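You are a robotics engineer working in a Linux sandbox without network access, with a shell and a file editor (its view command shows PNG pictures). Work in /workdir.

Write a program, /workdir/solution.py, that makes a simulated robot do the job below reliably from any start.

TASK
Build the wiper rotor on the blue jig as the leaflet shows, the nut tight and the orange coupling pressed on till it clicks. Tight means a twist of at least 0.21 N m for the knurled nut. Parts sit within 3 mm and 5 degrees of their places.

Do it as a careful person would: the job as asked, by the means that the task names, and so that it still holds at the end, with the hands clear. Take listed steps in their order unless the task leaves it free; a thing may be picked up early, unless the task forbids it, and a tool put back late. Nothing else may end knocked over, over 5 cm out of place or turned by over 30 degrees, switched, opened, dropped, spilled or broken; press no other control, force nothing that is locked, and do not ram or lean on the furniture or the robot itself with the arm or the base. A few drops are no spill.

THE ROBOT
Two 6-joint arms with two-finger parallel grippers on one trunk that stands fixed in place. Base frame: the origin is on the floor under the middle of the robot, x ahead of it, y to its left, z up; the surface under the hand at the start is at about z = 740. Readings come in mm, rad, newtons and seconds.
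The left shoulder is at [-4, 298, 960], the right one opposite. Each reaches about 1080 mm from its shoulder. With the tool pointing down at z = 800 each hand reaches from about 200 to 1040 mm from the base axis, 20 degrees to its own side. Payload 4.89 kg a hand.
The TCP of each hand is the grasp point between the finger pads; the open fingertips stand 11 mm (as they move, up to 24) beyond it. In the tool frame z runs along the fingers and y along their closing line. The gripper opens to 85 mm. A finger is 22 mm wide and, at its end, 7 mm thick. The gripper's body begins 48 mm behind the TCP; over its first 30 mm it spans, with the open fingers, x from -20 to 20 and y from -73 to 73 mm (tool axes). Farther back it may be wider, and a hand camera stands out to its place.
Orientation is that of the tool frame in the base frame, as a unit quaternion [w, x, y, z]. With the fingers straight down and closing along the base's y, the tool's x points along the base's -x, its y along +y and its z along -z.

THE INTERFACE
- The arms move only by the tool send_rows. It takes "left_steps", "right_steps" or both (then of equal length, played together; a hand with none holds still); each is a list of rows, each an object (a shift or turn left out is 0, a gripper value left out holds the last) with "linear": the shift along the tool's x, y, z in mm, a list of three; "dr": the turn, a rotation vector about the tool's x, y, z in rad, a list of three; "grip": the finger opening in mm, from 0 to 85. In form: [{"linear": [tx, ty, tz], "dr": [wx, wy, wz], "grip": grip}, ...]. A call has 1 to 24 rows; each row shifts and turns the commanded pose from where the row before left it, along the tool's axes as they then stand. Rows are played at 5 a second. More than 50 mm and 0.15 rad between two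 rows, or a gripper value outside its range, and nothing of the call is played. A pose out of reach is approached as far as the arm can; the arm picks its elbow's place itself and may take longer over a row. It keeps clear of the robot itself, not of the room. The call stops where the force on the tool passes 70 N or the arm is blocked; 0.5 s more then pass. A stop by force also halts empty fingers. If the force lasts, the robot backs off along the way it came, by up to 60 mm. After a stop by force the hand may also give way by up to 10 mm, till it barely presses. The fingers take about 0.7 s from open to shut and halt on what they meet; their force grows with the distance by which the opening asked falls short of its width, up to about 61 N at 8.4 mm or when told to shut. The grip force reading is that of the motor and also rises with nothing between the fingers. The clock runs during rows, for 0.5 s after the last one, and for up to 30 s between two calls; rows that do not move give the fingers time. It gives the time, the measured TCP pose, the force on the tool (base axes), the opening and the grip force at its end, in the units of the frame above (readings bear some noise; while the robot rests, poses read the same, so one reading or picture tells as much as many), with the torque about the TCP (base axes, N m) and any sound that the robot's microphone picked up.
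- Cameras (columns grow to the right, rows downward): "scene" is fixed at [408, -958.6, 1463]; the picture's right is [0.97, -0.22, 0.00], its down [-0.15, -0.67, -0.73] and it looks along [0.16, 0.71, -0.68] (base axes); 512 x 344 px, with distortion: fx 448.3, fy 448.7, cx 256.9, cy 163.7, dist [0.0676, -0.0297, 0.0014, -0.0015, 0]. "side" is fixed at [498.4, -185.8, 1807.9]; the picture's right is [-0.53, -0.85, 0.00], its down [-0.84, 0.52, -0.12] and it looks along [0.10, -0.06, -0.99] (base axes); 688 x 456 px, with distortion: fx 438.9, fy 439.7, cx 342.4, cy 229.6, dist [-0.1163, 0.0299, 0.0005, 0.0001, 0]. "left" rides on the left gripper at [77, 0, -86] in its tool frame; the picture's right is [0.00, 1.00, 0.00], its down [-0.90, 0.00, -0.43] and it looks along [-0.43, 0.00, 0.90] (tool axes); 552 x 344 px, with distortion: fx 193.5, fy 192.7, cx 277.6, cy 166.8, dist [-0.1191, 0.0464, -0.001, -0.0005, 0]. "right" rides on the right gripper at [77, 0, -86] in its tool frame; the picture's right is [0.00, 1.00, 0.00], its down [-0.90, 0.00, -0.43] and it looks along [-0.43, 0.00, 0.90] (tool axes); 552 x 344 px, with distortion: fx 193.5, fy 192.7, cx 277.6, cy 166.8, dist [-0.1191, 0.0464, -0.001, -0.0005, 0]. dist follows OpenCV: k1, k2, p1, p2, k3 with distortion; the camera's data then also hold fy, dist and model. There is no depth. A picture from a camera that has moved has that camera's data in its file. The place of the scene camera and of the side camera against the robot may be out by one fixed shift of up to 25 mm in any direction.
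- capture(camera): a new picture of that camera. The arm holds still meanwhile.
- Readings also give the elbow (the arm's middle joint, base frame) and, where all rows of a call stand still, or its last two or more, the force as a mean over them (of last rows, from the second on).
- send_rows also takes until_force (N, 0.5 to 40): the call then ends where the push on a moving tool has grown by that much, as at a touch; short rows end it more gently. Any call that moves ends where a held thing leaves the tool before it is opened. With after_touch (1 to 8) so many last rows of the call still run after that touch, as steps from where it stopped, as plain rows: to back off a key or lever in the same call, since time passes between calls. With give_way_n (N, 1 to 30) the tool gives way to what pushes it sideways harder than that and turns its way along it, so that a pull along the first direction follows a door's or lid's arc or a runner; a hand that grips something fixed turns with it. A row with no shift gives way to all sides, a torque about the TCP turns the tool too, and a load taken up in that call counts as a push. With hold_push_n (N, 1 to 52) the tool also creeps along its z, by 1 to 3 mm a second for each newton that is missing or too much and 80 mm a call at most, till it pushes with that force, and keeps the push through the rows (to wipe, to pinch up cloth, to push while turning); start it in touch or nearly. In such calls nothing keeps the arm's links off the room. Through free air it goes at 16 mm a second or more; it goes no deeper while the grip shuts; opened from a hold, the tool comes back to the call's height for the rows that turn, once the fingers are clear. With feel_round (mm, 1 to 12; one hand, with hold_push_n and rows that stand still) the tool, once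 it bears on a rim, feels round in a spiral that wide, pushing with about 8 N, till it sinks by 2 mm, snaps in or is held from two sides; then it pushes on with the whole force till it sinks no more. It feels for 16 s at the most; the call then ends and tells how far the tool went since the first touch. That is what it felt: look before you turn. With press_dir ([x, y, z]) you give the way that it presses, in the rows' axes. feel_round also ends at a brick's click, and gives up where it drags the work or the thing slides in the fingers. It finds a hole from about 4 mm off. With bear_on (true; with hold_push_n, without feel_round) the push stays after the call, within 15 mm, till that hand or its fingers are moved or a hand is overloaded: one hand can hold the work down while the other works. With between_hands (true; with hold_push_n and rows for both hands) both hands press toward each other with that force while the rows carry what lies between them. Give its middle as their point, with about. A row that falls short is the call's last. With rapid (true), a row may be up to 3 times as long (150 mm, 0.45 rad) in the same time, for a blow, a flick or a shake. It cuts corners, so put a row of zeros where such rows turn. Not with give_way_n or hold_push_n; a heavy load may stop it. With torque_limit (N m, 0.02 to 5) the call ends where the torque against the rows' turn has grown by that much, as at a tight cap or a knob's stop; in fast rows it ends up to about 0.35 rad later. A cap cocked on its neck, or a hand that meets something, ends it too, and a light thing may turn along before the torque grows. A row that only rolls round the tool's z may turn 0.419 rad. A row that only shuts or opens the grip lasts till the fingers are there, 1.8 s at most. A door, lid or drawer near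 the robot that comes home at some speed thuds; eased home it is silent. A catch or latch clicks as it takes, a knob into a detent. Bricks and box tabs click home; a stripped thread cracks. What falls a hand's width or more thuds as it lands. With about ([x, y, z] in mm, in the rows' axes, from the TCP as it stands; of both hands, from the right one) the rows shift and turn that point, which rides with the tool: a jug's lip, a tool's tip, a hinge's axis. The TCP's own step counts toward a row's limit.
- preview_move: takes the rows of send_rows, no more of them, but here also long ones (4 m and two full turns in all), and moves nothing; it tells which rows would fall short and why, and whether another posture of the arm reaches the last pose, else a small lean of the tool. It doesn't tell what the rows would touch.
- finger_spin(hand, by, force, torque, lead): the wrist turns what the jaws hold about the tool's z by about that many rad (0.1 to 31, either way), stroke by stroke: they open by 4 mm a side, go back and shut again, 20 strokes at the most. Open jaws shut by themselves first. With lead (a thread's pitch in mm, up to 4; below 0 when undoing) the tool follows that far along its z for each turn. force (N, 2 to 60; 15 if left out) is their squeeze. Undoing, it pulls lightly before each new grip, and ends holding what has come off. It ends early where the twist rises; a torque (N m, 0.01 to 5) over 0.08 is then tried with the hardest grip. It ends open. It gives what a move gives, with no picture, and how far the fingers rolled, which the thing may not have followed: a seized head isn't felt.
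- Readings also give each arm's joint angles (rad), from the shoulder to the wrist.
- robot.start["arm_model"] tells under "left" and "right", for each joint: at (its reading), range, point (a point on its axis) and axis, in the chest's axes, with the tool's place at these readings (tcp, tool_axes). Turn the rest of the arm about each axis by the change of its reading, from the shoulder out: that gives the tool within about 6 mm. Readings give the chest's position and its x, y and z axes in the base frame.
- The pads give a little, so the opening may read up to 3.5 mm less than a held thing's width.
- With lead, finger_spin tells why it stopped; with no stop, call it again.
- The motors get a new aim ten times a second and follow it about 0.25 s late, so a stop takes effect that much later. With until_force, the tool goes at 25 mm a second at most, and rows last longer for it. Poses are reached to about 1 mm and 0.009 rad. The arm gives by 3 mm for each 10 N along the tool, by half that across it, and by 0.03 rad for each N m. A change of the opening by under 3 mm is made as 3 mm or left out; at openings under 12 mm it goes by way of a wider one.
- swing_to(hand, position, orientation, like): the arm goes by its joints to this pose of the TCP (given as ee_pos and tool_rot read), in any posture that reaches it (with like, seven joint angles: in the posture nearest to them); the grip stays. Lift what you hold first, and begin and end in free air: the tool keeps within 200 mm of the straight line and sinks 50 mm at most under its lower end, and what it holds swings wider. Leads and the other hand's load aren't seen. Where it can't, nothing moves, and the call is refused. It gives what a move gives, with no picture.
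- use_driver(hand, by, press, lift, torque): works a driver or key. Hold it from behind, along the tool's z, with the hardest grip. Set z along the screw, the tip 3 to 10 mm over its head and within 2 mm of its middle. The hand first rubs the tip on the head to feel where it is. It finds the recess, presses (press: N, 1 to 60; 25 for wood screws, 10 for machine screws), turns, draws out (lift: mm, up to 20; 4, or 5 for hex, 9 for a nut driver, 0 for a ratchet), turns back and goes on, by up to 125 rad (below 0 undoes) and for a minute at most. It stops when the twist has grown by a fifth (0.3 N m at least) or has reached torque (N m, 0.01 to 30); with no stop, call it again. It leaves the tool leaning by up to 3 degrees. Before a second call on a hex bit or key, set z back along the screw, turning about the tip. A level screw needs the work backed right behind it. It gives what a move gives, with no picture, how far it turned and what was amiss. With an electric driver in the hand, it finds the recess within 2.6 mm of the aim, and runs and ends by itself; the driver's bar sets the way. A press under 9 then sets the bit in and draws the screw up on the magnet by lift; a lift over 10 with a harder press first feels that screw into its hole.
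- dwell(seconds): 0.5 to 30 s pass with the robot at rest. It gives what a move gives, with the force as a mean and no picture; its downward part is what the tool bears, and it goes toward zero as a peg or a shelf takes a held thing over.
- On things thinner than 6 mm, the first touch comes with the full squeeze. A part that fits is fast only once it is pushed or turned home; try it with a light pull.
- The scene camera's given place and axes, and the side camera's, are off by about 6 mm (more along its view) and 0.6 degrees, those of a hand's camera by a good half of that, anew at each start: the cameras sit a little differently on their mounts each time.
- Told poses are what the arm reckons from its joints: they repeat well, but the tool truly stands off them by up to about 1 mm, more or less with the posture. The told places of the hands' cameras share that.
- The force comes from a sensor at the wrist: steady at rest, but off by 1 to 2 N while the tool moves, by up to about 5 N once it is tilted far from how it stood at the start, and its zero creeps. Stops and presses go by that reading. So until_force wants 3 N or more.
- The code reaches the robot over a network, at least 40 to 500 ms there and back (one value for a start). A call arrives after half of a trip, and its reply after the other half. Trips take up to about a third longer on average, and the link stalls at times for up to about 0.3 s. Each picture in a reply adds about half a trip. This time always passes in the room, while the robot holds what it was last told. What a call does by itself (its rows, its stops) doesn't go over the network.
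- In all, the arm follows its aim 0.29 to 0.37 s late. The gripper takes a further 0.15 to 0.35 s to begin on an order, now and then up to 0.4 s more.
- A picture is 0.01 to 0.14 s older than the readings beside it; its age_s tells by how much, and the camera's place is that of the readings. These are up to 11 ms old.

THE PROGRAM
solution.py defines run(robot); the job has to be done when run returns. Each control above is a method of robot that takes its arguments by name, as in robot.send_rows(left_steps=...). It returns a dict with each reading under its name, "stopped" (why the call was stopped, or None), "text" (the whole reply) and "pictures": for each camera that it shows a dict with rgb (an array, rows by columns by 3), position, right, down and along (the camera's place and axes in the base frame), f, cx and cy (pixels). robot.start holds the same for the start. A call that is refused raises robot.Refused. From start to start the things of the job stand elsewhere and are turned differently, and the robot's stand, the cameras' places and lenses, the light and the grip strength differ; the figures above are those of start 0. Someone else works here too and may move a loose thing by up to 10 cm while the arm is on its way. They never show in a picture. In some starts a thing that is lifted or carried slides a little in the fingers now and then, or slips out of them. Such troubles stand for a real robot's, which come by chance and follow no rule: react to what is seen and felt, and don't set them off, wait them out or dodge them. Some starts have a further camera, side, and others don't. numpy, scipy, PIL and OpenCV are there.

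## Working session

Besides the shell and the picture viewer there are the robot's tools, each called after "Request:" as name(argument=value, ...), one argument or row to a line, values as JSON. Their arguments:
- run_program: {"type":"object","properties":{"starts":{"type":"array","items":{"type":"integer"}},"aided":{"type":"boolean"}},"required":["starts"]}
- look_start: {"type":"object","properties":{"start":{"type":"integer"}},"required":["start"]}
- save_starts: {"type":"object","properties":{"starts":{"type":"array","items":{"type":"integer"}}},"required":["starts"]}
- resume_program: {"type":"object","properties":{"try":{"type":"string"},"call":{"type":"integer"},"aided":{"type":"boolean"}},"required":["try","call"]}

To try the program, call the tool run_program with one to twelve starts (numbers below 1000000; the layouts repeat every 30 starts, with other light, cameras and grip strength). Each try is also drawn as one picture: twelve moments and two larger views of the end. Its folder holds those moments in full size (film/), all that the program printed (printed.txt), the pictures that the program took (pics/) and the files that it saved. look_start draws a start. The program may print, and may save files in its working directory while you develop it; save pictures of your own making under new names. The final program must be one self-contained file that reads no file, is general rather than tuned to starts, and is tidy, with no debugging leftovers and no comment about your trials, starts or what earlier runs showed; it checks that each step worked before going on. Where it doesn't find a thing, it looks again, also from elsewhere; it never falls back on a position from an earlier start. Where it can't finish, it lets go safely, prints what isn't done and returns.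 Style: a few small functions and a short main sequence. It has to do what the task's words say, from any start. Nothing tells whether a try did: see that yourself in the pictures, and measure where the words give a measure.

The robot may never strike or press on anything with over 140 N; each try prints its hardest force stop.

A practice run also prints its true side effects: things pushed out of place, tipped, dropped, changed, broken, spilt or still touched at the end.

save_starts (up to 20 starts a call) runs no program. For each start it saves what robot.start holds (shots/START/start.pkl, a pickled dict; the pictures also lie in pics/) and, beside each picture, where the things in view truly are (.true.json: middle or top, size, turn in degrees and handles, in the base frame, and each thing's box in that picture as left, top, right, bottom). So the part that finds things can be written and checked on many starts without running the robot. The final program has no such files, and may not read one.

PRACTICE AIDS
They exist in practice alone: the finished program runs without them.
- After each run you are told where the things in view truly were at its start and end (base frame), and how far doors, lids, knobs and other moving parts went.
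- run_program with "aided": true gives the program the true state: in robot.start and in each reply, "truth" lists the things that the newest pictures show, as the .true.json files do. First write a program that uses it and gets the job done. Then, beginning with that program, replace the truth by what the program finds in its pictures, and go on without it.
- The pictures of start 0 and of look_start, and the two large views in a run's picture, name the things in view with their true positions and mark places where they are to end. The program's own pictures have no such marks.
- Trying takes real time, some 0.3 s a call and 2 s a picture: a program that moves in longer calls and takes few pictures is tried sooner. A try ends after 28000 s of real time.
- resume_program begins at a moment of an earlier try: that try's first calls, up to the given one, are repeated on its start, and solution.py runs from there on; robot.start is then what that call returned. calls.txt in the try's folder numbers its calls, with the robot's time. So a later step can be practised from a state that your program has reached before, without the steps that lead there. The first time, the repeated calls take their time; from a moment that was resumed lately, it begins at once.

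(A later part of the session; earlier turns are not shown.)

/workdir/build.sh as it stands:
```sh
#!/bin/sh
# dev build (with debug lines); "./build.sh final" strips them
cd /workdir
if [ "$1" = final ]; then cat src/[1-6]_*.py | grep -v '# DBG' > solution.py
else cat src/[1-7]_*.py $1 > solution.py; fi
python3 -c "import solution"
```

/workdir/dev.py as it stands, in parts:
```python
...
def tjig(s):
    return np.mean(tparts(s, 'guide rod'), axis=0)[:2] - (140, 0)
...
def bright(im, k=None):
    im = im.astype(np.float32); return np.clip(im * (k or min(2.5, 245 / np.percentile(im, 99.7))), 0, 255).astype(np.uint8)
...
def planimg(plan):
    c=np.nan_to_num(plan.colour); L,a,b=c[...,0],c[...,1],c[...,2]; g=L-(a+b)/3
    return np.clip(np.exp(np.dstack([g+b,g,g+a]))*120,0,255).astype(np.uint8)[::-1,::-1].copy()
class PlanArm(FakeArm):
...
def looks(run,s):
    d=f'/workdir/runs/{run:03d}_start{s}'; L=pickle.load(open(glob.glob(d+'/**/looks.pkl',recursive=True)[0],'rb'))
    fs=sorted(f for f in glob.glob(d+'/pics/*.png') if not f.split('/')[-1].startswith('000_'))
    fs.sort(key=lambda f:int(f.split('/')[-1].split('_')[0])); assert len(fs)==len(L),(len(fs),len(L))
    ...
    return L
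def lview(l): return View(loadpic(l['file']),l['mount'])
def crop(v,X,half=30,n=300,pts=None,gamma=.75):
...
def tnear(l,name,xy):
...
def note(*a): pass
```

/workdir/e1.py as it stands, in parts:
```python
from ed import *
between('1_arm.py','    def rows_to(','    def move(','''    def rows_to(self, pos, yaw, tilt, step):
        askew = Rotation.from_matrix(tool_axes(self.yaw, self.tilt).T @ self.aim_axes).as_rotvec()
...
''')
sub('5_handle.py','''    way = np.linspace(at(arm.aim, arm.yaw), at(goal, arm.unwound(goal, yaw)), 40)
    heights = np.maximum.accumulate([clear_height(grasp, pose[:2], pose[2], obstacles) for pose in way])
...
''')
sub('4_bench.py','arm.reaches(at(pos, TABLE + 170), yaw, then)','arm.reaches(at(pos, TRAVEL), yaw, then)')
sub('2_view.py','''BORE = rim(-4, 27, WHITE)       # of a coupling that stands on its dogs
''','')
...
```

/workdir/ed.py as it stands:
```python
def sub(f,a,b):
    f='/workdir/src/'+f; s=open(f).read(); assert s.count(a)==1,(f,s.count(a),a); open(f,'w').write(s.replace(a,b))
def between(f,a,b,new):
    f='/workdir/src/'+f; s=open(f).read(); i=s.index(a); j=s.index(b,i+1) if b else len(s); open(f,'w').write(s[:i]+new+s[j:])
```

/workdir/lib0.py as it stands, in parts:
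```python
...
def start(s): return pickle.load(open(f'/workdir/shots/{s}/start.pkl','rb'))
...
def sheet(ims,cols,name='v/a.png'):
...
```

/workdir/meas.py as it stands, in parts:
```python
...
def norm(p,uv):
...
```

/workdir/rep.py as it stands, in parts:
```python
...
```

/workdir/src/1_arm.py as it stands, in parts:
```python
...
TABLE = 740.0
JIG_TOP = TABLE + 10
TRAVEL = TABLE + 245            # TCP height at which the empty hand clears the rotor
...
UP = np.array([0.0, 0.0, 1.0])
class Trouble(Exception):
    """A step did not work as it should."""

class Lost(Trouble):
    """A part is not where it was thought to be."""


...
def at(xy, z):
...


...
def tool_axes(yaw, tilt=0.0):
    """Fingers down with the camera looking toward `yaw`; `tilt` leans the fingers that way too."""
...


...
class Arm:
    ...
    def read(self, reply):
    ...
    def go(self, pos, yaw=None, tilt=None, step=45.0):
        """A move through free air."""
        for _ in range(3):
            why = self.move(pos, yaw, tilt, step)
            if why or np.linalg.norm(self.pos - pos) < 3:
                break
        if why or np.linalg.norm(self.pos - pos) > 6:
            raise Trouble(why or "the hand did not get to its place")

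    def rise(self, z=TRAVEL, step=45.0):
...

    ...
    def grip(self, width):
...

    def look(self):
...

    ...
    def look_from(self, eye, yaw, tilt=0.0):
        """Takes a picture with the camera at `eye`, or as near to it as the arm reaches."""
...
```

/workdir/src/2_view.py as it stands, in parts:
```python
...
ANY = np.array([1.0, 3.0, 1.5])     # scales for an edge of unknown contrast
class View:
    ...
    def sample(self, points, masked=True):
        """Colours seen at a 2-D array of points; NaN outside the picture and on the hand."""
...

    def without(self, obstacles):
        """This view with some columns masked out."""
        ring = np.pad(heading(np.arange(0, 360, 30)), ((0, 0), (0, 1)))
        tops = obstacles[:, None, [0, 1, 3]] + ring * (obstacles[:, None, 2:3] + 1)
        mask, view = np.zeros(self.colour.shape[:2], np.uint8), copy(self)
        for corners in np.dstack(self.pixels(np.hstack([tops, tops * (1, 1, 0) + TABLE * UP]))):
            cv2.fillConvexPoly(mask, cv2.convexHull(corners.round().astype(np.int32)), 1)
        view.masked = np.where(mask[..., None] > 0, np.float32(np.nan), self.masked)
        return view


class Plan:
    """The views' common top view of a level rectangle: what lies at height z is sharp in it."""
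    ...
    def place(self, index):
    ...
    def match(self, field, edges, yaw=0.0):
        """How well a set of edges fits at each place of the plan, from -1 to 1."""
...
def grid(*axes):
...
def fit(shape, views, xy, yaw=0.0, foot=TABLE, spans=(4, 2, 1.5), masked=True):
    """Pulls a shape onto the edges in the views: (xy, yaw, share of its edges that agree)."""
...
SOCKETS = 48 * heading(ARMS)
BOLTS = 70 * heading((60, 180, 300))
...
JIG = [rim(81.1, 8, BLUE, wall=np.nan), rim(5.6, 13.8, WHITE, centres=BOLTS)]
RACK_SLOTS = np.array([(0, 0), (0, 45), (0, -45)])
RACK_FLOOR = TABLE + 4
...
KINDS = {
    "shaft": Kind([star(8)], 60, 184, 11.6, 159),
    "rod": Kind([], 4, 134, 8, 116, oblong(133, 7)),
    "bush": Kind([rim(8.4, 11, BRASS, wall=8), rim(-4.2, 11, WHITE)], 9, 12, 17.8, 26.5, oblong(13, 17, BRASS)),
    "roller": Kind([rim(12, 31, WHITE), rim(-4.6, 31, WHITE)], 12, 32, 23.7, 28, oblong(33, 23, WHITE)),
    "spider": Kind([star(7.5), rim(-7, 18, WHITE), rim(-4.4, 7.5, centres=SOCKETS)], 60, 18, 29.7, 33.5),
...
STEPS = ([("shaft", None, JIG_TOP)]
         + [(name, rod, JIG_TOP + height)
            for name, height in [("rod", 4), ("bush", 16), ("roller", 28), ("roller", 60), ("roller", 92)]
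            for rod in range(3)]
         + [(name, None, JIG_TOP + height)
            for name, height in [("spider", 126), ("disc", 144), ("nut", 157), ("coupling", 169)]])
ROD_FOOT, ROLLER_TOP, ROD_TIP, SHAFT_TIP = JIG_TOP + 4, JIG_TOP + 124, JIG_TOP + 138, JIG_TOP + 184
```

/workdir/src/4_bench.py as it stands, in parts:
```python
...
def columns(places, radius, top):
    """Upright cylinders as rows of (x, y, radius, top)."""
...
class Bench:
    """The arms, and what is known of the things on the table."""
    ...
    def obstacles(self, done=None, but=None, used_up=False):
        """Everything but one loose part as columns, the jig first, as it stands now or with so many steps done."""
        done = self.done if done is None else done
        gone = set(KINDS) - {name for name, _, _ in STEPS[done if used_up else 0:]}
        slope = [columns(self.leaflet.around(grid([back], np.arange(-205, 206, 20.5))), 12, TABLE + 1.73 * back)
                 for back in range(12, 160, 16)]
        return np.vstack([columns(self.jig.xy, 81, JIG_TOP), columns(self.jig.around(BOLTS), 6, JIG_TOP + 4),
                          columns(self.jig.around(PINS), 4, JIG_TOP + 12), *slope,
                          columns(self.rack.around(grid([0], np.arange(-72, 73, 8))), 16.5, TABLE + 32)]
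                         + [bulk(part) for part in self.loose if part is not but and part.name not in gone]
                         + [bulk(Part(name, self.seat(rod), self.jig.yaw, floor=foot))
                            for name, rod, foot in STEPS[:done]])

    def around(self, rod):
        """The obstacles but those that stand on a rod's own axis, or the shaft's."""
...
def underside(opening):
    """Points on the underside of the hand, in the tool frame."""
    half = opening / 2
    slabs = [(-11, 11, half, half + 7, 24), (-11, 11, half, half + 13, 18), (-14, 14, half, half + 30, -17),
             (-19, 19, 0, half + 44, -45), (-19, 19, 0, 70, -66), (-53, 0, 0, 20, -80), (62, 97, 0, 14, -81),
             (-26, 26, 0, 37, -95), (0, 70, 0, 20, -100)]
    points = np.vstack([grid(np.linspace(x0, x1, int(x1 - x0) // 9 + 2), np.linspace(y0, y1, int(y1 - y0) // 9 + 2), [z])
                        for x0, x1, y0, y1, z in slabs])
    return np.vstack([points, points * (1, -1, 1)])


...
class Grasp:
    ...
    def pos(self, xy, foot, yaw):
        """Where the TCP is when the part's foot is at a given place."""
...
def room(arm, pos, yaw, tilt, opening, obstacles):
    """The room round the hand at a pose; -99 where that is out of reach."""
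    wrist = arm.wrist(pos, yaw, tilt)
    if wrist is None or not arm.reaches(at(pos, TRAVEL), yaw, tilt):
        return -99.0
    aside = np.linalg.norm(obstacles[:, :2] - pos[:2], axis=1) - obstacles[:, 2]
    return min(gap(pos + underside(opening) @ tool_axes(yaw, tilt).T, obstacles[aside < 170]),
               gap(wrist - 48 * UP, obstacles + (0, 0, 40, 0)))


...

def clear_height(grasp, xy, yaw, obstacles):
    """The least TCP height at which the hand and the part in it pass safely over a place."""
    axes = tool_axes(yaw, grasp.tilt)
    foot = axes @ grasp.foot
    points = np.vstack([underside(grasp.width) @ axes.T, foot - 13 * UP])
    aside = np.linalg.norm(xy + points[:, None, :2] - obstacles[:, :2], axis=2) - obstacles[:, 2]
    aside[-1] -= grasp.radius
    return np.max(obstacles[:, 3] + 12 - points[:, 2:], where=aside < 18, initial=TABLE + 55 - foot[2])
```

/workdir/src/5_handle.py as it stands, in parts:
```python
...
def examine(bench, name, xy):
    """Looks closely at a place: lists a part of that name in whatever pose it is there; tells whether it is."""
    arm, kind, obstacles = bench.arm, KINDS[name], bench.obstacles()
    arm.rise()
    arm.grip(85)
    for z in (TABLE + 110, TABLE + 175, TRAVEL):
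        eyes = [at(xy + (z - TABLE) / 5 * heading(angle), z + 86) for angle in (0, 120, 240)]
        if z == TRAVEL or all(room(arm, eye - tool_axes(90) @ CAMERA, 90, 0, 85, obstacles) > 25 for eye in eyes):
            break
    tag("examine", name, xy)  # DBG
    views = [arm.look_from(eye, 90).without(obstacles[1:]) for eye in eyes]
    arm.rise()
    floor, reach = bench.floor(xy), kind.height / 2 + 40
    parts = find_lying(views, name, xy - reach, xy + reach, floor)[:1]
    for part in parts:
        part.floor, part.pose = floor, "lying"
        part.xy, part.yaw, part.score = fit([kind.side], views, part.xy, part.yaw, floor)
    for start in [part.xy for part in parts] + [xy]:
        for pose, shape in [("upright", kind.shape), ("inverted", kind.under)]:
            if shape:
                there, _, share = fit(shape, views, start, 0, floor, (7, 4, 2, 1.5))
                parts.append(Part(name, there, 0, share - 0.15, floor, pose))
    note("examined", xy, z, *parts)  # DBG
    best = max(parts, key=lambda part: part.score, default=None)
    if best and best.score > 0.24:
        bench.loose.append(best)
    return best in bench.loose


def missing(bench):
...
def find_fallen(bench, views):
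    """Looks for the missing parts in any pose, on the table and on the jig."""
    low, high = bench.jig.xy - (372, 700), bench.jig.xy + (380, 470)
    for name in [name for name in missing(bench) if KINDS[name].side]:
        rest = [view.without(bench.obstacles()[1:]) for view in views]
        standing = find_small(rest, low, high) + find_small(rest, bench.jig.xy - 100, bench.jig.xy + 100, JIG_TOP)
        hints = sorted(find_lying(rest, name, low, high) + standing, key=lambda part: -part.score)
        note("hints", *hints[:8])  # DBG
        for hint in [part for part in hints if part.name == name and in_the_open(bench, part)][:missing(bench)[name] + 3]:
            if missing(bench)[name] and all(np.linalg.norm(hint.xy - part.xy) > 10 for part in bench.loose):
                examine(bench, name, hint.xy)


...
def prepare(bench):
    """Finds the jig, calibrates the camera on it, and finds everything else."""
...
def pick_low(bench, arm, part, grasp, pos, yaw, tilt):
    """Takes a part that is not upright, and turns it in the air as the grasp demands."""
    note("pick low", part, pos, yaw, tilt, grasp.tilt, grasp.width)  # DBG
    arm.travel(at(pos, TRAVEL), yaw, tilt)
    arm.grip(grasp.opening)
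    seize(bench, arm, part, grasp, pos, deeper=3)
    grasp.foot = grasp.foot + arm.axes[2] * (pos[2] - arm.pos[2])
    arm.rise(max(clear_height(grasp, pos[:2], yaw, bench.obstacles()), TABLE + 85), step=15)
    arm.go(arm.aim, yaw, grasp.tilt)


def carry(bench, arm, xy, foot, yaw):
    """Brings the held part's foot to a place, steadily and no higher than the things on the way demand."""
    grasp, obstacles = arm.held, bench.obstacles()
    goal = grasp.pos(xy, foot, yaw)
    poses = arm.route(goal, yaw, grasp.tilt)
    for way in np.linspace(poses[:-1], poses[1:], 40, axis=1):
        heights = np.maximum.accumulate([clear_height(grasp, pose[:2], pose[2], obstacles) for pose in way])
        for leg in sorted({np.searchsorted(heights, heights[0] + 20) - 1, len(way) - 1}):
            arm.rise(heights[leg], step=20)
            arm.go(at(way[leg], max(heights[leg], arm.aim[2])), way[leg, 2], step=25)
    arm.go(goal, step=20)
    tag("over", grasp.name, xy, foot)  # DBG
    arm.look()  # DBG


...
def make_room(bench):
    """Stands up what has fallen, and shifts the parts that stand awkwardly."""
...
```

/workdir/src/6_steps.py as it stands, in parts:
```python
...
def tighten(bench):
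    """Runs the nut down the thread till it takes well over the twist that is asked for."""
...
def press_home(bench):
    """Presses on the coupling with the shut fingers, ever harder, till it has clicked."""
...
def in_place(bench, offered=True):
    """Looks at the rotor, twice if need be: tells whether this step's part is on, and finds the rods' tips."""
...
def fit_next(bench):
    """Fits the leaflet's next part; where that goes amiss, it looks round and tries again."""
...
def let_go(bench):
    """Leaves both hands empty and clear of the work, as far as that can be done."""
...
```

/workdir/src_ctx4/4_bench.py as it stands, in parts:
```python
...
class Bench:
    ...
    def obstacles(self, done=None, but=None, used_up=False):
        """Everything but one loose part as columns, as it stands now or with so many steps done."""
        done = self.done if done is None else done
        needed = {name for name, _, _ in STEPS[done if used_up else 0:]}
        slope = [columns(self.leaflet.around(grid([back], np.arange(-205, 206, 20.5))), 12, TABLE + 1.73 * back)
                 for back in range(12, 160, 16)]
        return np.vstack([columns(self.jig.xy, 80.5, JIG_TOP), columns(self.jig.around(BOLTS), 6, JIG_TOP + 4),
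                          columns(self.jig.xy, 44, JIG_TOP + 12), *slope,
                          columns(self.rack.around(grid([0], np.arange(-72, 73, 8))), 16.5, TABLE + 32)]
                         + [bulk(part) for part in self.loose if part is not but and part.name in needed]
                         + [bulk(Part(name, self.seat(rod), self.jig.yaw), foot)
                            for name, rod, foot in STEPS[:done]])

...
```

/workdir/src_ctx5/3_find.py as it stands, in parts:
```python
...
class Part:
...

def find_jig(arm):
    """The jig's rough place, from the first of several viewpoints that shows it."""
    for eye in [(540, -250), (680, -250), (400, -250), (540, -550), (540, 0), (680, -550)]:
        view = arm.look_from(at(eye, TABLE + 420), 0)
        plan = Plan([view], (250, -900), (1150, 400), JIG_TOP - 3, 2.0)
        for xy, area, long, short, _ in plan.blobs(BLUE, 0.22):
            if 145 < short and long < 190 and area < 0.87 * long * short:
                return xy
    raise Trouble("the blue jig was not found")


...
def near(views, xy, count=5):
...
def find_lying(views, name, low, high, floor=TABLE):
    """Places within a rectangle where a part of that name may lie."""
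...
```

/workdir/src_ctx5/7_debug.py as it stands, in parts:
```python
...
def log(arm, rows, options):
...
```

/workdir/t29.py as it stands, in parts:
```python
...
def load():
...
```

View /workdir/v/a.png

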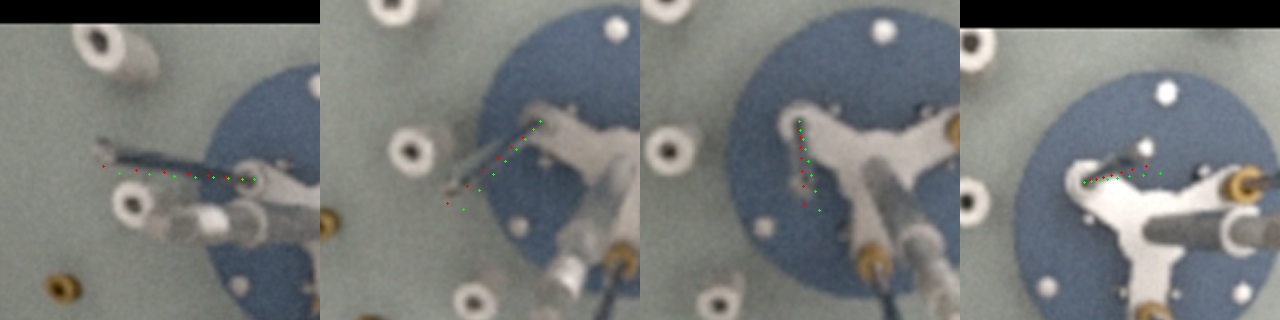

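```bash
cd /workdir; cat > t35.py <<'E'
# dataset of rod tip cases: (views files, seat, bare, tip truth or None)
from dev import *
import re
cases=[]
for d in sorted(glob.glob('runs/019_*')+glob.glob('runs/020_*')+glob.glob('runs/023_*')):
    run,s=int(d[5:8]),int(d.split('start')[1]); L=looks(run,s); log=open(d+'/log.txt').read().splitlines()
    m=[l for l in log if ' jig [' in l][0]; x,y,yaw=map(float,re.match(r'.*?jig \[ *(\S+) +(\S+?) *\] yaw (\S+)',m).groups()); jig=Part('jig',np.array([x,y]),yaw)
    for i,l in enumerate(log):
        if ' tips ' not in l: continue
        call=int(l.split()[0][1:]); G=[k for k in L if k['call']<=call and k['tag'] and k['tag'][0]=='inspect'][-4:]
        est=[np.array(eval(t)) for t in re.findall(r'\[[^\]]*\]',l)]
        nxt=[k for k in log[i+1:i+3] if ' STEP ' in k]
        if not nxt: continue
        done=int(nxt[0].split()[2]); name,rod,_=STEPS[done]
        if name not in('bush','roller') or done>12: continue
        top=max([JIG_TOP+16]+[f+KINDS[n].height for n,k,f in STEPS[:done] if k==rod and n!='rod'])
        if ROD_TIP-top<=60: continue
        low=[k for k in log[i+1:i+14] if ' lowered ' in k or 'LOST' in k]
        if not low or 'LOST' in low[0]: continue
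        ok=eval(re.findall(r'\[[^\]]*\]',low[0])[0])[2]<875.5
        seat=jig.around(SOCKETS[rod]); t=tnear(G[-1],'guide rod',seat) if run<23 else None
        tip=2*(np.array(t['centre'][:2])-seat) if t else None
        cases.append(dict(run=run,s=s,call=call,looks=[dict(file=k['file'],mount=k['mount']) for k in G],seat=seat,bare=top+3,est=est[rod],ok=ok,true=tip))
pickle.dump(cases,open('tips.pkl','wb')); print(len(cases),sum(c['ok'] for c in cases))
for c in cases:
    if not c['ok']: print(c['run'],c['s'],c['call'],c['est'],c['true'])
E=np.array([c['est']-c['true'] for c in cases if c['true'] is not None]); print(E.mean(0),E.std(0),len(E)); print(np.round([np.linalg.norm(c['est']) for c in cases]))
E
python3 t35.py
```

```text
139 137
23 104 174 [-2.  -2.6] None
23 104 235 [6. 1.] None
[1.08 0.65] [9.67 3.58] 56
[10.  0. 12. 10.  0.  1.  1.  2.  2.  0. 11.  1.  0.  1. 12.  1.  2.  2.  1.  4.  6.  0.  1.  1.  1.  1.  0.  0.  2.  3.  5.  1.  4.  1.  1.  1.  1.  1.  2.  2. 10.  2.
  4.  2.  1.  1.  3.  1.  7.  0.  1.  1.  1.  6.  4.  6. 10. 10. 10.  4.  1.  1.  1.  1.  4. 12. 10.  6.  1.  0.  0.  1.  1.  1.  3. 12.  6.  1.  1.  1.  6.  1.  2. 13.
  1. 11.  1.  7. 12. 12. 10.  1.  0.  5.  1. 12.  1. 12.  0.  1.  0.  1.  1.  8. 10. 12.  1.  2.  1.  1.  1.  4.  2. 12. 13.  2.  1.  1.  2.  4.  6. 10.  1. 11.  1.  0.
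  1.  1.  1.  2. 11. 13. 11.  1.  0.  2.  1.  4.  2.]
```

```bash
cd /workdir; cat > t36.py <<'E'
from dev import *
C=pickle.load(open('tips.pkl','rb'))
sh=grid(*[np.linspace(-14,14,29)]*2)
def steps(V,feet,tips,radius,nseg,g=0.7):
    axis=np.linspace(feet,tips,24,axis=1); out=[]
    for view in V:
        side=np.cross(view.eye-axis,(tips-feet)[:,None]); side/=np.linalg.norm(side,axis=2,keepdims=True)
        gap=g*np.linalg.norm(view.eye-axis.mean(axis=(0,1)))/view.picture['f']
        o=[]
        for sign in(-1,1):
            st=view.sample(axis+sign*(radius+gap)*side)-view.sample(axis+sign*(radius-gap)*side)
            o.append(st.reshape(len(axis),nseg,-1,3).mean(axis=2))
        out.append(o)
    return np.array(out)  # view, side, cand, seg, 3
def mean(x): 
    x=np.moveaxis(x,-2,0).reshape(len(sh),-1); return np.nansum(x,1)/np.maximum(np.isfinite(x).sum(1),4)
sat=lambda s,k:s/(s+k)
VAR={
 'now':lambda S:mean(sat(np.linalg.norm(S*ANY,axis=-1),.12)),
 'k3':lambda S:mean(sat(np.linalg.norm(S*ANY,axis=-1),.3)),
 'sq':lambda S:mean(sat(np.linalg.norm(S*ANY,axis=-1)**2,.12**2)),
 'min':lambda S:mean(sat(np.linalg.norm(S*ANY,axis=-1).min(axis=1),.12)),
 'geo':lambda S:mean(np.sqrt(sat(np.linalg.norm(S*ANY,axis=-1),.12).prod(axis=1))),
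 'sum':lambda S:mean(sat(np.linalg.norm(S.sum(axis=1)*ANY,axis=-1),.24)),
 'sumk':lambda S:mean(sat(np.linalg.norm(S.sum(axis=1)*ANY,axis=-1),.5)),
 'col':lambda S:mean(sat(np.linalg.norm(S*(.5,3,3),axis=-1),.12)),
 'colsum':lambda S:mean(sat(np.linalg.norm(S.sum(axis=1)*(.5,4,3),axis=-1),.24)),
 'mix':lambda S:mean(sat(np.linalg.norm(S.sum(axis=1)*ANY,axis=-1),.24))+mean(sat(np.linalg.norm(S*ANY,axis=-1),.12)),
}
R={}
for c in C:
    V=[lview(l) for l in c['looks']]; foot=at(c['seat'],ROD_FOOT); t=c['est'] if c['ok'] else np.array([.6,-.2])
    ends=[foot+np.column_stack([sh*h/134,np.full(len(sh),h)]) for h in (c['bare']-ROD_FOOT,130)]
    for g in (0.7,1.3):
        S=steps(V,*ends,4,4,g); d=np.linalg.norm(sh-t,axis=1)
        for k,f in VAR.items():
            s=f(S); R.setdefault((k,g),[]).append((d[s.argmax()],(s[d<2.3].max()-s[d>4].max())/s.std(),*(sh[s.argmax()]-t)))
for k,r in R.items():
    r=np.array(r); print(k,'err>2.5:',(r[:,0]>2.5).sum(),'>4:',(r[:,0]>4).sum(),'mean %.2f'%r[:,0].mean(),'margin pct',np.percentile(r[:,1],[0,3,10,50]),'fail cases',[round(r[i,0],1) for i,c in enumerate(C) if not c['ok']])
E
time python3 t36.py
```

```text
('now', 0.7) err>2.5: 3 >4: 1 mean 0.51 margin pct [-0.24  0.08  0.42  0.94] fail cases [np.float64(3.8), np.float64(5.5)]
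('k3', 0.7) err>2.5: 7 >4: 6 mean 0.74 margin pct [-0.38 -0.15  0.41  1.05] fail cases [np.float64(3.8), np.float64(5.5)]
('sq', 0.7) err>2.5: 4 >4: 2 mean 0.56 margin pct [-0.23  0.02  0.44  1.05] fail cases [np.float64(3.8), np.float64(5.5)]
('min', 0.7) err>2.5: 6 >4: 1 mean 0.76 margin pct [-0.1   0.28  0.6   1.18] fail cases [np.float64(2.4), np.float64(5.4)]
('geo', 0.7) err>2.5: 3 >4: 1 mean 0.52 margin pct [-0.07  0.2   0.46  0.99] fail cases [np.float64(3.2), np.float64(5.5)]
('sum', 0.7) err>2.5: 13 >4: 10 mean 1.21 margin pct [-0.81 -0.31  0.09  0.69] fail cases [np.float64(4.9), np.float64(4.2)]
('sumk', 0.7) err>2.5: 13 >4: 10 mean 1.16 margin pct [-0.88 -0.28  0.14  0.79] fail cases [np.float64(4.9), np.float64(4.2)]
('col', 0.7) err>2.5: 13 >4: 11 mean 1.23 margin pct [-0.96 -0.24  0.15  0.95] fail cases [np.float64(4.7), np.float64(0.6)]
('colsum', 0.7) err>2.5: 19 >4: 16 mean 1.69 margin pct [-1.43 -0.61 -0.1   0.56] fail cases [np.float64(5.7), np.float64(5.4)]
('mix', 0.7) err>2.5: 7 >4: 5 mean 0.82 margin pct [-0.5  -0.09  0.28  0.9 ] fail cases [np.float64(3.8), np.float64(5.5)]
('now', 1.3) err>2.5: 4 >4: 2 mean 0.87 margin pct [-0.13  0.09  0.29  0.64] fail cases [np.float64(3.2), np.float64(5.5)]
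('k3', 1.3) err>2.5: 3 >4: 2 mean 0.75 margin pct [-0.14  0.03  0.3   0.82] fail cases [np.float64(3.2), np.float64(5.4)]
('sq', 1.3) err>2.5: 12 >4: 2 mean 1.01 margin pct [-0.15  0.02  0.21  0.6 ] fail cases [np.float64(3.2), np.float64(6.6)]
('min', 1.3) err>2.5: 10 >4: 2 mean 1.12 margin pct [-0.31  0.14  0.35  0.77] fail cases [np.float64(2.4), np.float64(5.4)]
('geo', 1.3) err>2.5: 7 >4: 2 mean 0.93 margin pct [-0.09  0.12  0.25  0.63] fail cases [np.float64(3.2), np.float64(5.5)]
('sum', 1.3) err>2.5: 13 >4: 10 mean 1.31 margin pct [-0.64 -0.26  0.06  0.49] fail cases [np.float64(4.6), np.float64(7.1)]
('sumk', 1.3) err>2.5: 12 >4: 7 mean 1.18 margin pct [-0.56 -0.15  0.15  0.64] fail cases [np.float64(4.0), np.float64(7.1)]
('col', 1.3) err>2.5: 10 >4: 6 mean 1.04 margin pct [-0.5  -0.19  0.25  0.74] fail cases [np.float64(3.2), np.float64(0.9)]
('colsum', 1.3) err>2.5: 12 >4: 10 mean 1.38 margin pct [-0.87 -0.52  0.07  0.48] fail cases [np.float64(4.6), np.float64(5.2)]
('mix', 1.3) err>2.5: 9 >4: 4 mean 0.91 margin pct [-0.25 -0.05  0.22  0.61] fail cases [np.float64(4.0), np.float64(6.6)]
real	0m26.697s
user	0m26.026s
sys	0m0.313s
```

```bash
cd /workdir; python3 - <<'E'
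s=open('t36.py').read()
s=s.replace("for g in (0.7,1.3):\n        S=steps(V,*ends,4,4,g)","""j=tjig(c['s'])+(0.5,0.5); others=[q for q in j+SOCKETS if np.linalg.norm(q-c['seat'])>20]
    for g in (0,1,2):
        W=V if g==0 else [v.without(columns(j,8,SHAFT_TIP) if g==1 else np.vstack([columns(j,8,SHAFT_TIP),columns(others,6,ROD_TIP)])) for v in V]
        S=steps(W,*ends,4,4)""").replace("for k,f in VAR.items():","for k,f in [(k,VAR[k]) for k in ('now','geo','min','sq')]:")
open('t36b.py','w').write(s)
E
python3 t36b.py
```

```text
('now', 0) err>2.5: 3 >4: 1 mean 0.51 margin pct [-0.24  0.08  0.42  0.94] fail cases [np.float64(3.8), np.float64(5.5)]
('geo', 0) err>2.5: 3 >4: 1 mean 0.52 margin pct [-0.07  0.2   0.46  0.99] fail cases [np.float64(3.2), np.float64(5.5)]
('min', 0) err>2.5: 6 >4: 1 mean 0.76 margin pct [-0.1   0.28  0.6   1.18] fail cases [np.float64(2.4), np.float64(5.4)]
('sq', 0) err>2.5: 4 >4: 2 mean 0.56 margin pct [-0.23  0.02  0.44  1.05] fail cases [np.float64(3.8), np.float64(5.5)]
('now', 1) err>2.5: 9 >4: 7 mean 0.84 margin pct [-0.67 -0.03  0.28  0.82] fail cases [np.float64(3.8), np.float64(5.5)]
('geo', 1) err>2.5: 5 >4: 3 mean 0.76 margin pct [-0.42  0.07  0.37  0.89] fail cases [np.float64(3.8), np.float64(5.5)]
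('min', 1) err>2.5: 5 >4: 1 mean 0.75 margin pct [-0.37  0.26  0.49  1.04] fail cases [np.float64(2.4), np.float64(4.6)]
('sq', 1) err>2.5: 9 >4: 6 mean 0.82 margin pct [-0.67 -0.06  0.22  0.91] fail cases [np.float64(3.8), np.float64(5.5)]
('now', 2) err>2.5: 9 >4: 7 mean 0.84 margin pct [-0.67 -0.03  0.28  0.82] fail cases [np.float64(3.8), np.float64(5.5)]
('geo', 2) err>2.5: 5 >4: 3 mean 0.76 margin pct [-0.42  0.07  0.37  0.89] fail cases [np.float64(3.8), np.float64(5.5)]
('min', 2) err>2.5: 5 >4: 1 mean 0.75 margin pct [-0.37  0.26  0.49  1.04] fail cases [np.float64(2.4), np.float64(4.6)]
('sq', 2) err>2.5: 9 >4: 6 mean 0.82 margin pct [-0.67 -0.06  0.22  0.91] fail cases [np.float64(3.8), np.float64(5.5)]
```

```bash
cd /workdir; cat > t37.py <<'E'
from dev import *
ims=[]
for run,s in [(23,104),(23,107),(23,109),(19,6),(23,110),(19,0)]:
    L=[l for l in looks(run,s) if l['tag'] and l['tag'][0]=='survey'][:14]; V=[lview(l) for l in L]; j=tjig(s)
    class P(Plan):
        pass
    x,y=np.meshgrid(np.arange(-480,480,4.)+j[0],np.arange(-900,800,4.)+j[1],indexing='ij'); pts=np.dstack([x,y,np.full_like(x,TABLE)])
    import warnings; warnings.simplefilter('ignore')
    p=Plan.__new__(Plan); p.colour=np.nanmedian([v.sample(pts) for v in V],axis=0); im=bright(planimg(p))
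    for dx in (410,425,-385): cv2.line(im,(0,int((480-dx)/4)),(12,int((480-dx)/4)),(0,0,255),1)
    for dy in (440,-700): cv2.line(im,(int((800-dy)/4),0),(int((800-dy)/4),240),(0,0,255),1)
    ims.append(im)
sheet(ims,3)
E
python3 t37.py
```

```text
(no output)
```

View /workdir/v/a.png

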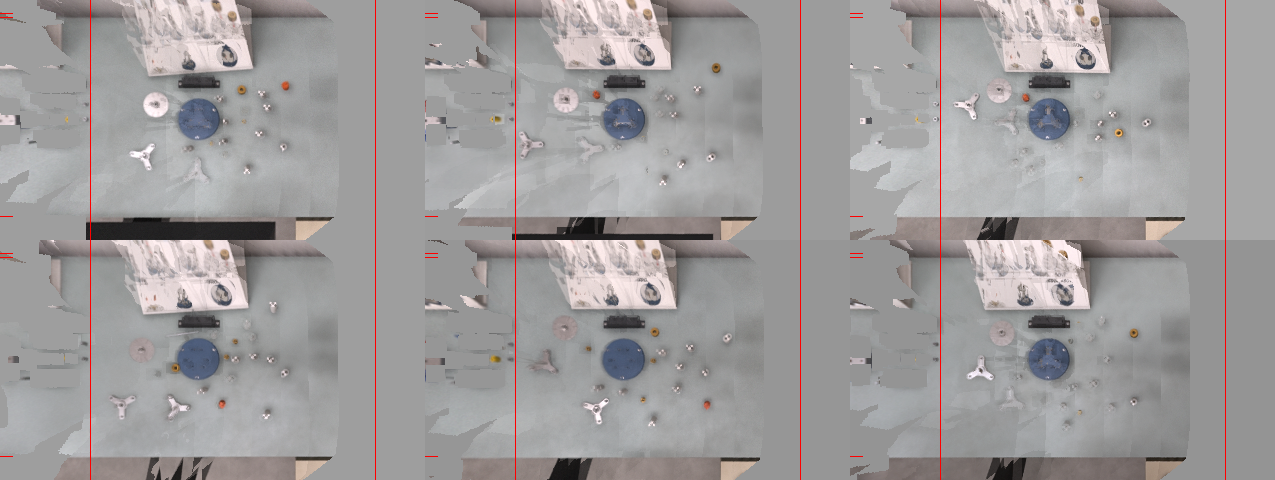

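```bash
cd /workdir; cat > e3.py <<'E'
from ed import *
sub('1_arm.py','''class Lost(Trouble):
    """A part is not where it was thought to be."""''','''class Lost(Trouble):
    """Something is not where it was thought to be; it is worth another look."""''')
sub('1_arm.py','raise Trouble(why or "the hand did not get to its place")','raise Lost("the hand did not get to its place")')
sub('2_view.py','''        """This view with some columns masked out."""
''','''        """This view with the columns masked out, but for the jig and the wall."""
        obstacles = obstacles[obstacles[:, 2] < 80]
''')
sub('5_handle.py','.without(obstacles[1:])','.without(obstacles)')
sub('5_handle.py','.without(bench.obstacles()[1:])','.without(bench.obstacles())')
sub('4_bench.py','"""Everything but one loose part as columns, the jig first, as it stands now or with so many steps done."""','"""Everything but one loose part as columns, as it stands now or with so many steps done."""')
sub('4_bench.py','''        return np.vstack([columns(self.jig.xy, 81, JIG_TOP), columns(self.jig.around(BOLTS), 6, JIG_TOP + 4),
''','''        wall = columns(self.jig.xy + (WALL + 1e5, 0), 1e5, TABLE + 1000)
        return np.vstack([wall, columns(self.jig.xy, 81, JIG_TOP), columns(self.jig.around(BOLTS), 6, JIG_TOP + 4),
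''')
sub('2_view.py','''RACK_SLOTS =''','''WALL = 428.0                    # behind the jig
RACK_SLOTS =''')
sub('4_bench.py','''    return np.vstack([points, points * (1, -1, 1)])
''','''    points = np.vstack([points, grid([-42, 42], [0, 22], [-130, -165, -200, -235])])
    return np.vstack([points, points * (1, -1, 1)])
''')
sub('4_bench.py','obstacles[aside < 170]','obstacles[aside < 170 + 2 * abs(tilt)]')
between('4_bench.py','def clear_height(',None,'''def clear_height(arm, xy, yaw, obstacles):
    """The least TCP height at which the hand, its wrist and the held part pass safely over a place."""
    grasp, axes = arm.held, tool_axes(yaw, arm.held.tilt)
    foot, wrist = axes @ grasp.foot, arm.wrist(at(xy, TRAVEL), yaw, grasp.tilt)
    bodies = [(underside(grasp.width) @ axes.T, 0), (foot[None] - 13 * UP, grasp.radius)]
    bodies += [] if wrist is None else [(wrist - at(xy, TRAVEL + 48), 40)]
    obstacles, height = obstacles[obstacles[:, 3] < TRAVEL + 99], TABLE + 55 - foot[2]
    for points, radius in bodies:
        aside = np.linalg.norm(xy + points[:, None, :2] - obstacles[:, :2], axis=2) - obstacles[:, 2] - radius
        height = np.max(obstacles[:, 3] + 12 - points[:, 2:], where=aside < 18, initial=height)
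    return height
''')
sub('5_handle.py','clear_height(grasp, pos[:2], yaw, bench.obstacles())','clear_height(arm, pos[:2], yaw, bench.obstacles())')
sub('5_handle.py','clear_height(grasp, pose[:2], pose[2], obstacles)','clear_height(arm, pose[:2], pose[2], obstacles)')
sub('5_handle.py','''    low, high = bench.jig.xy - (372, 700), bench.jig.xy + (380, 470)
    for name in [name for name in missing(bench) if KINDS[name].side]:
''','''    for name in [name for name in missing(bench) if KINDS[name].side]:
        low, high = bench.jig.xy - (372, 750), bench.jig.xy + (WALL + (-60 if name == "rod" else 25), 490)
''')
E
python3 e3.py; ./build.sh; grep -n "^903\|^904" runs/023_start107/calls.txt; sed -n 1,3p runs/023_start107/calls.txt; cat src/9_prev.py | head -30; python3 - <<'E'
from dev import *
L=[l for l in looks(23,107) if 922<l['call']<952]; V=[lview(l) for l in L]
j=np.array([625.5,-199.5]); xy=np.array([1037,157.])
for floor in (740,735,730):
    p=find_lying(V,'coupling',j-(372,750),j+(453,490),floor); print(p[:2])
    W=near(V,xy,6); print(fit([KINDS['coupling'].side],W,p[0].xy,p[0].yaw,floor))
sheet([crop(v,at(xy,750),60,300) for v in near(V,xy,4)],4)
E
```

```text
903:903 1487.8 s send_rows
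904:904 1488.7 s send_rows
1 2.9 s send_rows
2 5.9 s send_rows
3 6.0 s capture


def run(robot):
    import pickle
    bench = Bench(robot)
    park(bench.left)
    arm = bench.arm
    arm.go(np.array([600, -300, 985.0]), 0)
    rng, out = np.random.default_rng(1), []
    while len(out) < 500:
        pos = np.array([rng.uniform(300, 1020) if rng.random() < 0.5 else rng.uniform(300, 520), rng.uniform(-780, 200), rng.choice([770, 860, 985, 1060])])
        yaw, tilt = rng.uniform(-180, 180), rng.choice([0, 0, 18, -18, 38, -52, 34])
        if not arm.reaches(pos, yaw, tilt):
            continue
        yaw = arm.unwound(pos, yaw)
        rows, axes = [], arm.aim_axes
        for s in np.arange(1, 9) / 8:
            then = tool_axes(arm.yaw + s * (yaw - arm.yaw), s * tilt)
            rows.append({"linear": (axes.T @ (pos - arm.aim) / 8).tolist(), "dr": Rotation.from_matrix(axes.T @ then).as_rotvec().tolist()})
            axes = then
        r = robot.preview_move(right_steps=rows)
        out.append((pos, yaw, tilt, r["text"]))
    pickle.dump(out, open("prev.pkl", "wb"))
    print(r.keys())
[Part(name='coupling', xy=array([1026.,  156.]), yaw=np.int64(0), score=np.float32(0.8422674), floor=740.0, pose='upright')]
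(array([1028.01,  156.23]), np.float64(-0.22227191823029613), np.float64(0.40186915887850466))
[Part(name='coupling', xy=array([1032.,  156.]), yaw=np.int64(0), score=np.float32(0.85521924), floor=740.0, pose='upright')]
(array([1033.54,  155.19]), np.float64(0.18584528364414316), np.float64(0.4444444444444444))
[Part(name='coupling', xy=array([1035.,  156.]), yaw=np.int64(10), score=np.float32(0.84464335), floor=740.0, pose='upright')]
(array([1038.1 ,  155.54]), np.float64(-2.795351632462261), np.float64(0.3090909090909091))
```

View /workdir/v/a.png

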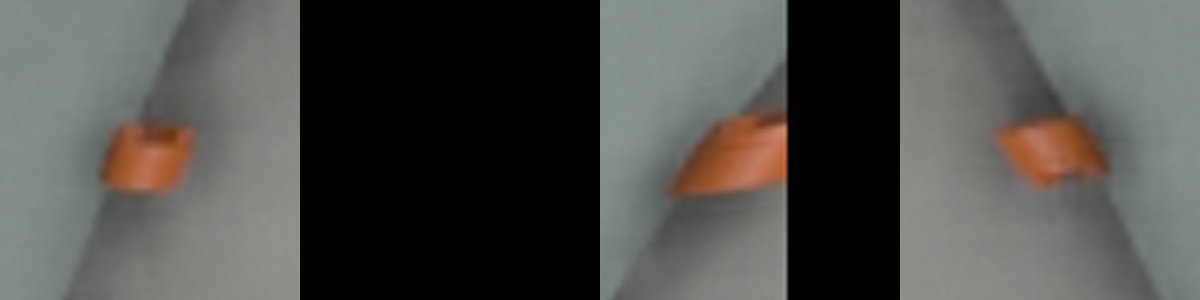

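```bash
cd /workdir; python3 -c "
from dev import *
print(PlanArm('left').base,PlanArm('right').base, start(0)['arm_model']['left']['point'][0])"; cat > src/9_res.py <<'E'


def resume(robot, done):
    if "arm_model" not in robot.start:
        robot.start["arm_model"] = {"left": {"point": [[60.0, 420.0, 0.0]]}, "right": {"point": [[60.0, -420.0, 0.0]]}}
    bench = Bench(robot)
    bench.done = done
    try:
        bench.arm.rise()
        bench.arm.grip(85)
        prepare(bench)
        bench.done -= 1
        in_place(bench, False) if 3 < done < 17 else None
        bench.done += 1
        make_room(bench)
        for name, _, _ in STEPS[done:_UNTIL]:
            fit_next(bench)
            if name == "nut":
                tighten(bench)
            if name == "coupling":
                press_home(bench)
            bench.done += 1
        print("done")
    except (Trouble, robot.Refused) as why:
        note("STOPPED", str(why))
        print("Stopped", why)
    let_go(bench)


_UNTIL = 20


def run(robot):
    resume(robot, 19)
E
./build.sh src/9_res.py
```

```text
[ 59.9 420.1 959.9] [  59.9 -419.9  959.9] [60.0, 420.0, 0.0]
```

Request:
resume_program(
  try="runs/023_start107",
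  call=905,
  aided=true,
)

```text
start 107: the program ran to its end; ended at 1515 s after 17 calls; force stops 0; side effects: none; picture: runs/024_start107/film.png
truly, at the start (base frame, mm): rotor shaft middle [508.0, -73.0, 832.0], turned -174.0 degrees; guide rod middle [765.0, -155.0, 811.0], turned -90.0 degrees; thrust bush middle [420.0, -296.0, 746.0], turned 130.0 degrees; wiper roller middle [702.0, -389.0, 756.0], turned 110.0 degrees; wiper roller middle [733.0, -495.0, 756.0], turned 117.0 degrees; wiper roller middle [453.0, -433.0, 756.0], turned 36.0 degrees; guide rod middle [765.0, -200.0, 811.0], turned -90.0 degrees; thrust bush middle [496.0, -368.0, 746.0], turned 68.0 degrees; wiper roller middle [639.0, -405.0, 756.0], turned 70.0 degrees; wiper roller middle [391.0, -359.0, 756.0], turned 167.0 degrees; wiper roller middle [707.0, -325.0, 756.0], turned 104.0 degrees; guide rod middle [765.0, -245.0, 811.0], turned -90.0 degrees; thrust bush middle [550.0, -275.0, 746.0], turned 154.0 degrees; wiper roller middle [482.0, -549.0, 756.0], turned 73.0 degrees; wiper roller middle [518.0, -176.0, 756.0], turned -3.0 degrees; wiper roller middle [644.0, -346.0, 756.0], turned 55.0 degrees
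truly, at the end (base frame, mm): rotor shaft middle [619.0, -210.0, 842.0], turned 151.0 degrees; guide rod middle [601.0, -159.0, 821.0], turned -120.0 degrees; thrust bush middle [600.0, -159.0, 772.0], turned -123.0 degrees; wiper roller middle [601.0, -160.0, 826.0], turned -122.0 degrees; wiper roller middle [673.0, -200.0, 858.0], turned 141.0 degrees; wiper roller middle [601.0, -160.0, 858.0], turned 37.0 degrees; guide rod middle [673.0, -199.0, 821.0], turned -128.0 degrees; thrust bush middle [602.0, -242.0, 772.0], turned -22.0 degrees; wiper roller middle [602.0, -243.0, 794.0], turned -13.0 degrees; wiper roller middle [602.0, -242.0, 826.0], turned 86.0 degrees; wiper roller middle [673.0, -199.0, 794.0], turned 132.0 degrees; guide rod middle [602.0, -242.0, 821.0], turned -65.0 degrees; thrust bush middle [673.0, -199.0, 772.0], turned -78.0 degrees; wiper roller middle [601.0, -243.0, 858.0], turned 175.0 degrees; wiper roller middle [601.0, -159.0, 794.0], turned 79.0 degrees; wiper roller middle [673.0, -199.0, 826.0], turned 85.0 degrees
Stopped the blue jig was not found
```

```bash
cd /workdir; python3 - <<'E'
from ed import *
sub('9_res.py','''def run(robot):
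''','''def find_jig(arm):
    arm.look_from(at((540, -250), TABLE + 420), 0)
    return np.array([626.0, -201.0])


def run(robot):
''')
E
./build.sh src/9_res.py
```

```text
(no output)
```

Request:
resume_program(
  try="runs/023_start107",
  call=905,
  aided=true,
)

```text
start 107: the program ran to its end; ended at 1742 s after 149 calls; force stops 0; side effects: none; picture: runs/025_start107/film.png
truly, at the start (base frame, mm): rotor shaft middle [508.0, -73.0, 832.0], turned -174.0 degrees; guide rod middle [765.0, -155.0, 811.0], turned -90.0 degrees; thrust bush middle [420.0, -296.0, 746.0], turned 130.0 degrees; wiper roller middle [702.0, -389.0, 756.0], turned 110.0 degrees; wiper roller middle [733.0, -495.0, 756.0], turned 117.0 degrees; wiper roller middle [453.0, -433.0, 756.0], turned 36.0 degrees; guide rod middle [765.0, -200.0, 811.0], turned -90.0 degrees; thrust bush middle [496.0, -368.0, 746.0], turned 68.0 degrees; wiper roller middle [639.0, -405.0, 756.0], turned 70.0 degrees; wiper roller middle [391.0, -359.0, 756.0], turned 167.0 degrees; wiper roller middle [707.0, -325.0, 756.0], turned 104.0 degrees; guide rod middle [765.0, -245.0, 811.0], turned -90.0 degrees; thrust bush middle [550.0, -275.0, 746.0], turned 154.0 degrees; wiper roller middle [482.0, -549.0, 756.0], turned 73.0 degrees; wiper roller middle [518.0, -176.0, 756.0], turned -3.0 degrees; wiper roller middle [644.0, -346.0, 756.0], turned 55.0 degrees
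truly, at the end (base frame, mm): rotor shaft middle [619.0, -210.0, 842.0], turned 151.0 degrees; thrust bush middle [600.0, -159.0, 772.0], turned -123.0 degrees; wiper roller middle [601.0, -160.0, 826.0], turned -122.0 degrees; wiper roller middle [673.0, -200.0, 858.0], turned 141.0 degrees; wiper roller middle [601.0, -160.0, 858.0], turned 37.0 degrees; thrust bush middle [602.0, -242.0, 772.0], turned -22.0 degrees; wiper roller middle [602.0, -243.0, 794.0], turned -13.0 degrees; wiper roller middle [602.0, -242.0, 826.0], turned 86.0 degrees; wiper roller middle [673.0, -199.0, 794.0], turned 132.0 degrees; thrust bush middle [673.0, -199.0, 772.0], turned -78.0 degrees; wiper roller middle [601.0, -243.0, 858.0], turned 175.0 degrees; wiper roller middle [601.0, -159.0, 794.0], turned 79.0 degrees; wiper roller middle [673.0, -199.0, 826.0], turned 85.0 degrees; top spider middle [619.0, -211.0, 885.0], turned 150.0 degrees; distributor disc middle [625.0, -200.0, 900.0], turned -180.0 degrees; knurled nut middle [625.0, -200.0, 913.0], turned -156.0 degrees
Stopped the coupling slipped out of the fingers
```

```bash
cd /workdir; cut -c1-300 runs/025_start107/log.txt | grep -v found; python3 -c "
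from dev import *
L=[l for l in looks(25,107) if l['tag'] and l['tag'][0]=='examine'][:6]
sheet([crop(lview(l),(1035,157,750),60,210) for l in L],6)"
```

```text
#22 mount [2.04, 1.73, 7.91, -0.33, 0.21, -0.21] 0.36 [625.33, -200.35, 0.01]
#22 jig [ 625.3 -200.4] yaw 0.0 sc 0.00 rack [ 765.3 -200.4] yaw -0.2 sc 0.92 leaflet [ 822.3 -176.4] yaw -0.2 sc 0.88
#52 hints coupling [1025.8  153.6] yaw 0.0 sc 0.84 coupling [1037.5  154.7] yaw 0.0 sc 0.23
#60 examined [1025.83, 153.65] 985.0 coupling/L [1027.7  152.7] yaw 9.8 sc 0.39 coupling [1033.5  156.7] yaw 0.0 sc 0.17 coupling/I [1029.1  153.4] yaw 0.0 sc 0.20 coupling [1034.3  157. ] yaw 0.0 sc 0.17 coupling/I [1029.   153.4] yaw 0.0 sc 0.19
#72 mount [0.98, -1.85, 4.27, -3.43, 0.15, 0.22] 0.84 [0.0, 0.0, 0.0]
#72 pick low coupling/L [1027.7  152.7] yaw 9.8 sc 0.39 [1014.77, 150.47, 766.75] 9.82 45 45 25.7
#77 gripped [1015.5, 150.0, 764.9] [0.73, -0.47, -1.85] 25.2 19.8 [0.5, 2.5, 2.2]
#79 put down coupling lying [755.33, 59.65] -60.0 49.4
#83     left [749.0, 71.1, 764.7] F [-0.6, 2.0, -1.5] w 25.2 [] stopped in row 12 (left hand): TOUCH
#83 lowered [755.66, 59.54, 739.89] aim [755.33, 59.65] 736.0
#96 examined [755.33, 59.65] 985.0 coupling/L [758.1  55.6] yaw 31.7 sc 0.64 coupling [757.9  56.3] yaw 0.0 sc 0.28 coupling/I [757.9  55.5] yaw 0.0 sc 0.22 coupling [757.9  56.3] yaw 0.0 sc 0.27 coupling/I [758.   55.5] yaw 0.0 sc 0.22
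#96 pick low coupling/L [758.1  55.6] yaw 31.7 sc 0.64 [758.11, 55.65, 766.0] 31.65 0 0 25.7
#101 gripped [758.3, 55.8, 764.0] [0.19, 0.15, -2.0] 25.6 18.6 [0.2, 0.5, 1.8]
#103 put down coupling lying [755.33, 59.65] -60.0 40.85
#107     right [755.1, 60.1, 764.0] F [0.9, -0.4, 0.1] w 25.6 [] stopped in row 12 (right hand): TOUCH
#107 lowered [755.12, 60.25, 740.0] aim [755.33, 59.65] 736.0
#117 examined [755.33, 59.65] 985.0 coupling/L [758.6  63.2] yaw 299.4 sc 0.55 coupling [758.6  62.7] yaw 0.0 sc 0.32 coupling/I [757.4  62.5] yaw 0.0 sc 0.30 coupling [758.6  62.7] yaw 0.0 sc 0.31 coupling/I [757.4  62.5] yaw 0.0 sc 0.30
#117 pick low coupling/L [758.6  63.2] yaw 299.4 sc 0.55 [758.65, 63.2, 766.0] 299.37 0 0 25.7
#122 gripped [758.7, 62.9, 764.0] [0.05, -0.3, -2.0] 25.6 19.6 [0.5, -0.1, 2.2]
#124 put down coupling lying [755.33, 59.65] -60.0 40.85
#128     right [755.4, 59.8, 764.0] F [0.5, -0.1, 0.4] w 25.6 [] stopped in row 12 (right hand): TOUCH
#128 lowered [755.4, 59.8, 740.0] aim [755.33, 59.65] 736.0
#138 examined [755.33, 59.65] 985.0 coupling/L [758.4  62.3] yaw 299.7 sc 0.62 coupling [758.7  62.7] yaw 0.0 sc 0.27 coupling/I [758.1  62. ] yaw 0.0 sc 0.24 coupling [758.7  62.8] yaw 0.0 sc 0.27 coupling/I [758.1  61.9] yaw 0.0 sc 0.25
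#138 pick low coupling/L [758.4  62.3] yaw 299.7 sc 0.62 [758.36, 62.28, 766.0] 299.72 0 0 25.7
#143 gripped [758.6, 62.5, 764.2] [0.24, 0.22, -1.8] 25.6 18.9 [0.3, -0.5, 1.9]
#144     right [758.4, 62.6, 825.4] F [1.0, -0.3, -0.5] w 20.4 [] stopped in row 5 (right hand): the held thing left the tool
#144 STOPPED the coupling slipped out of the fingers
```

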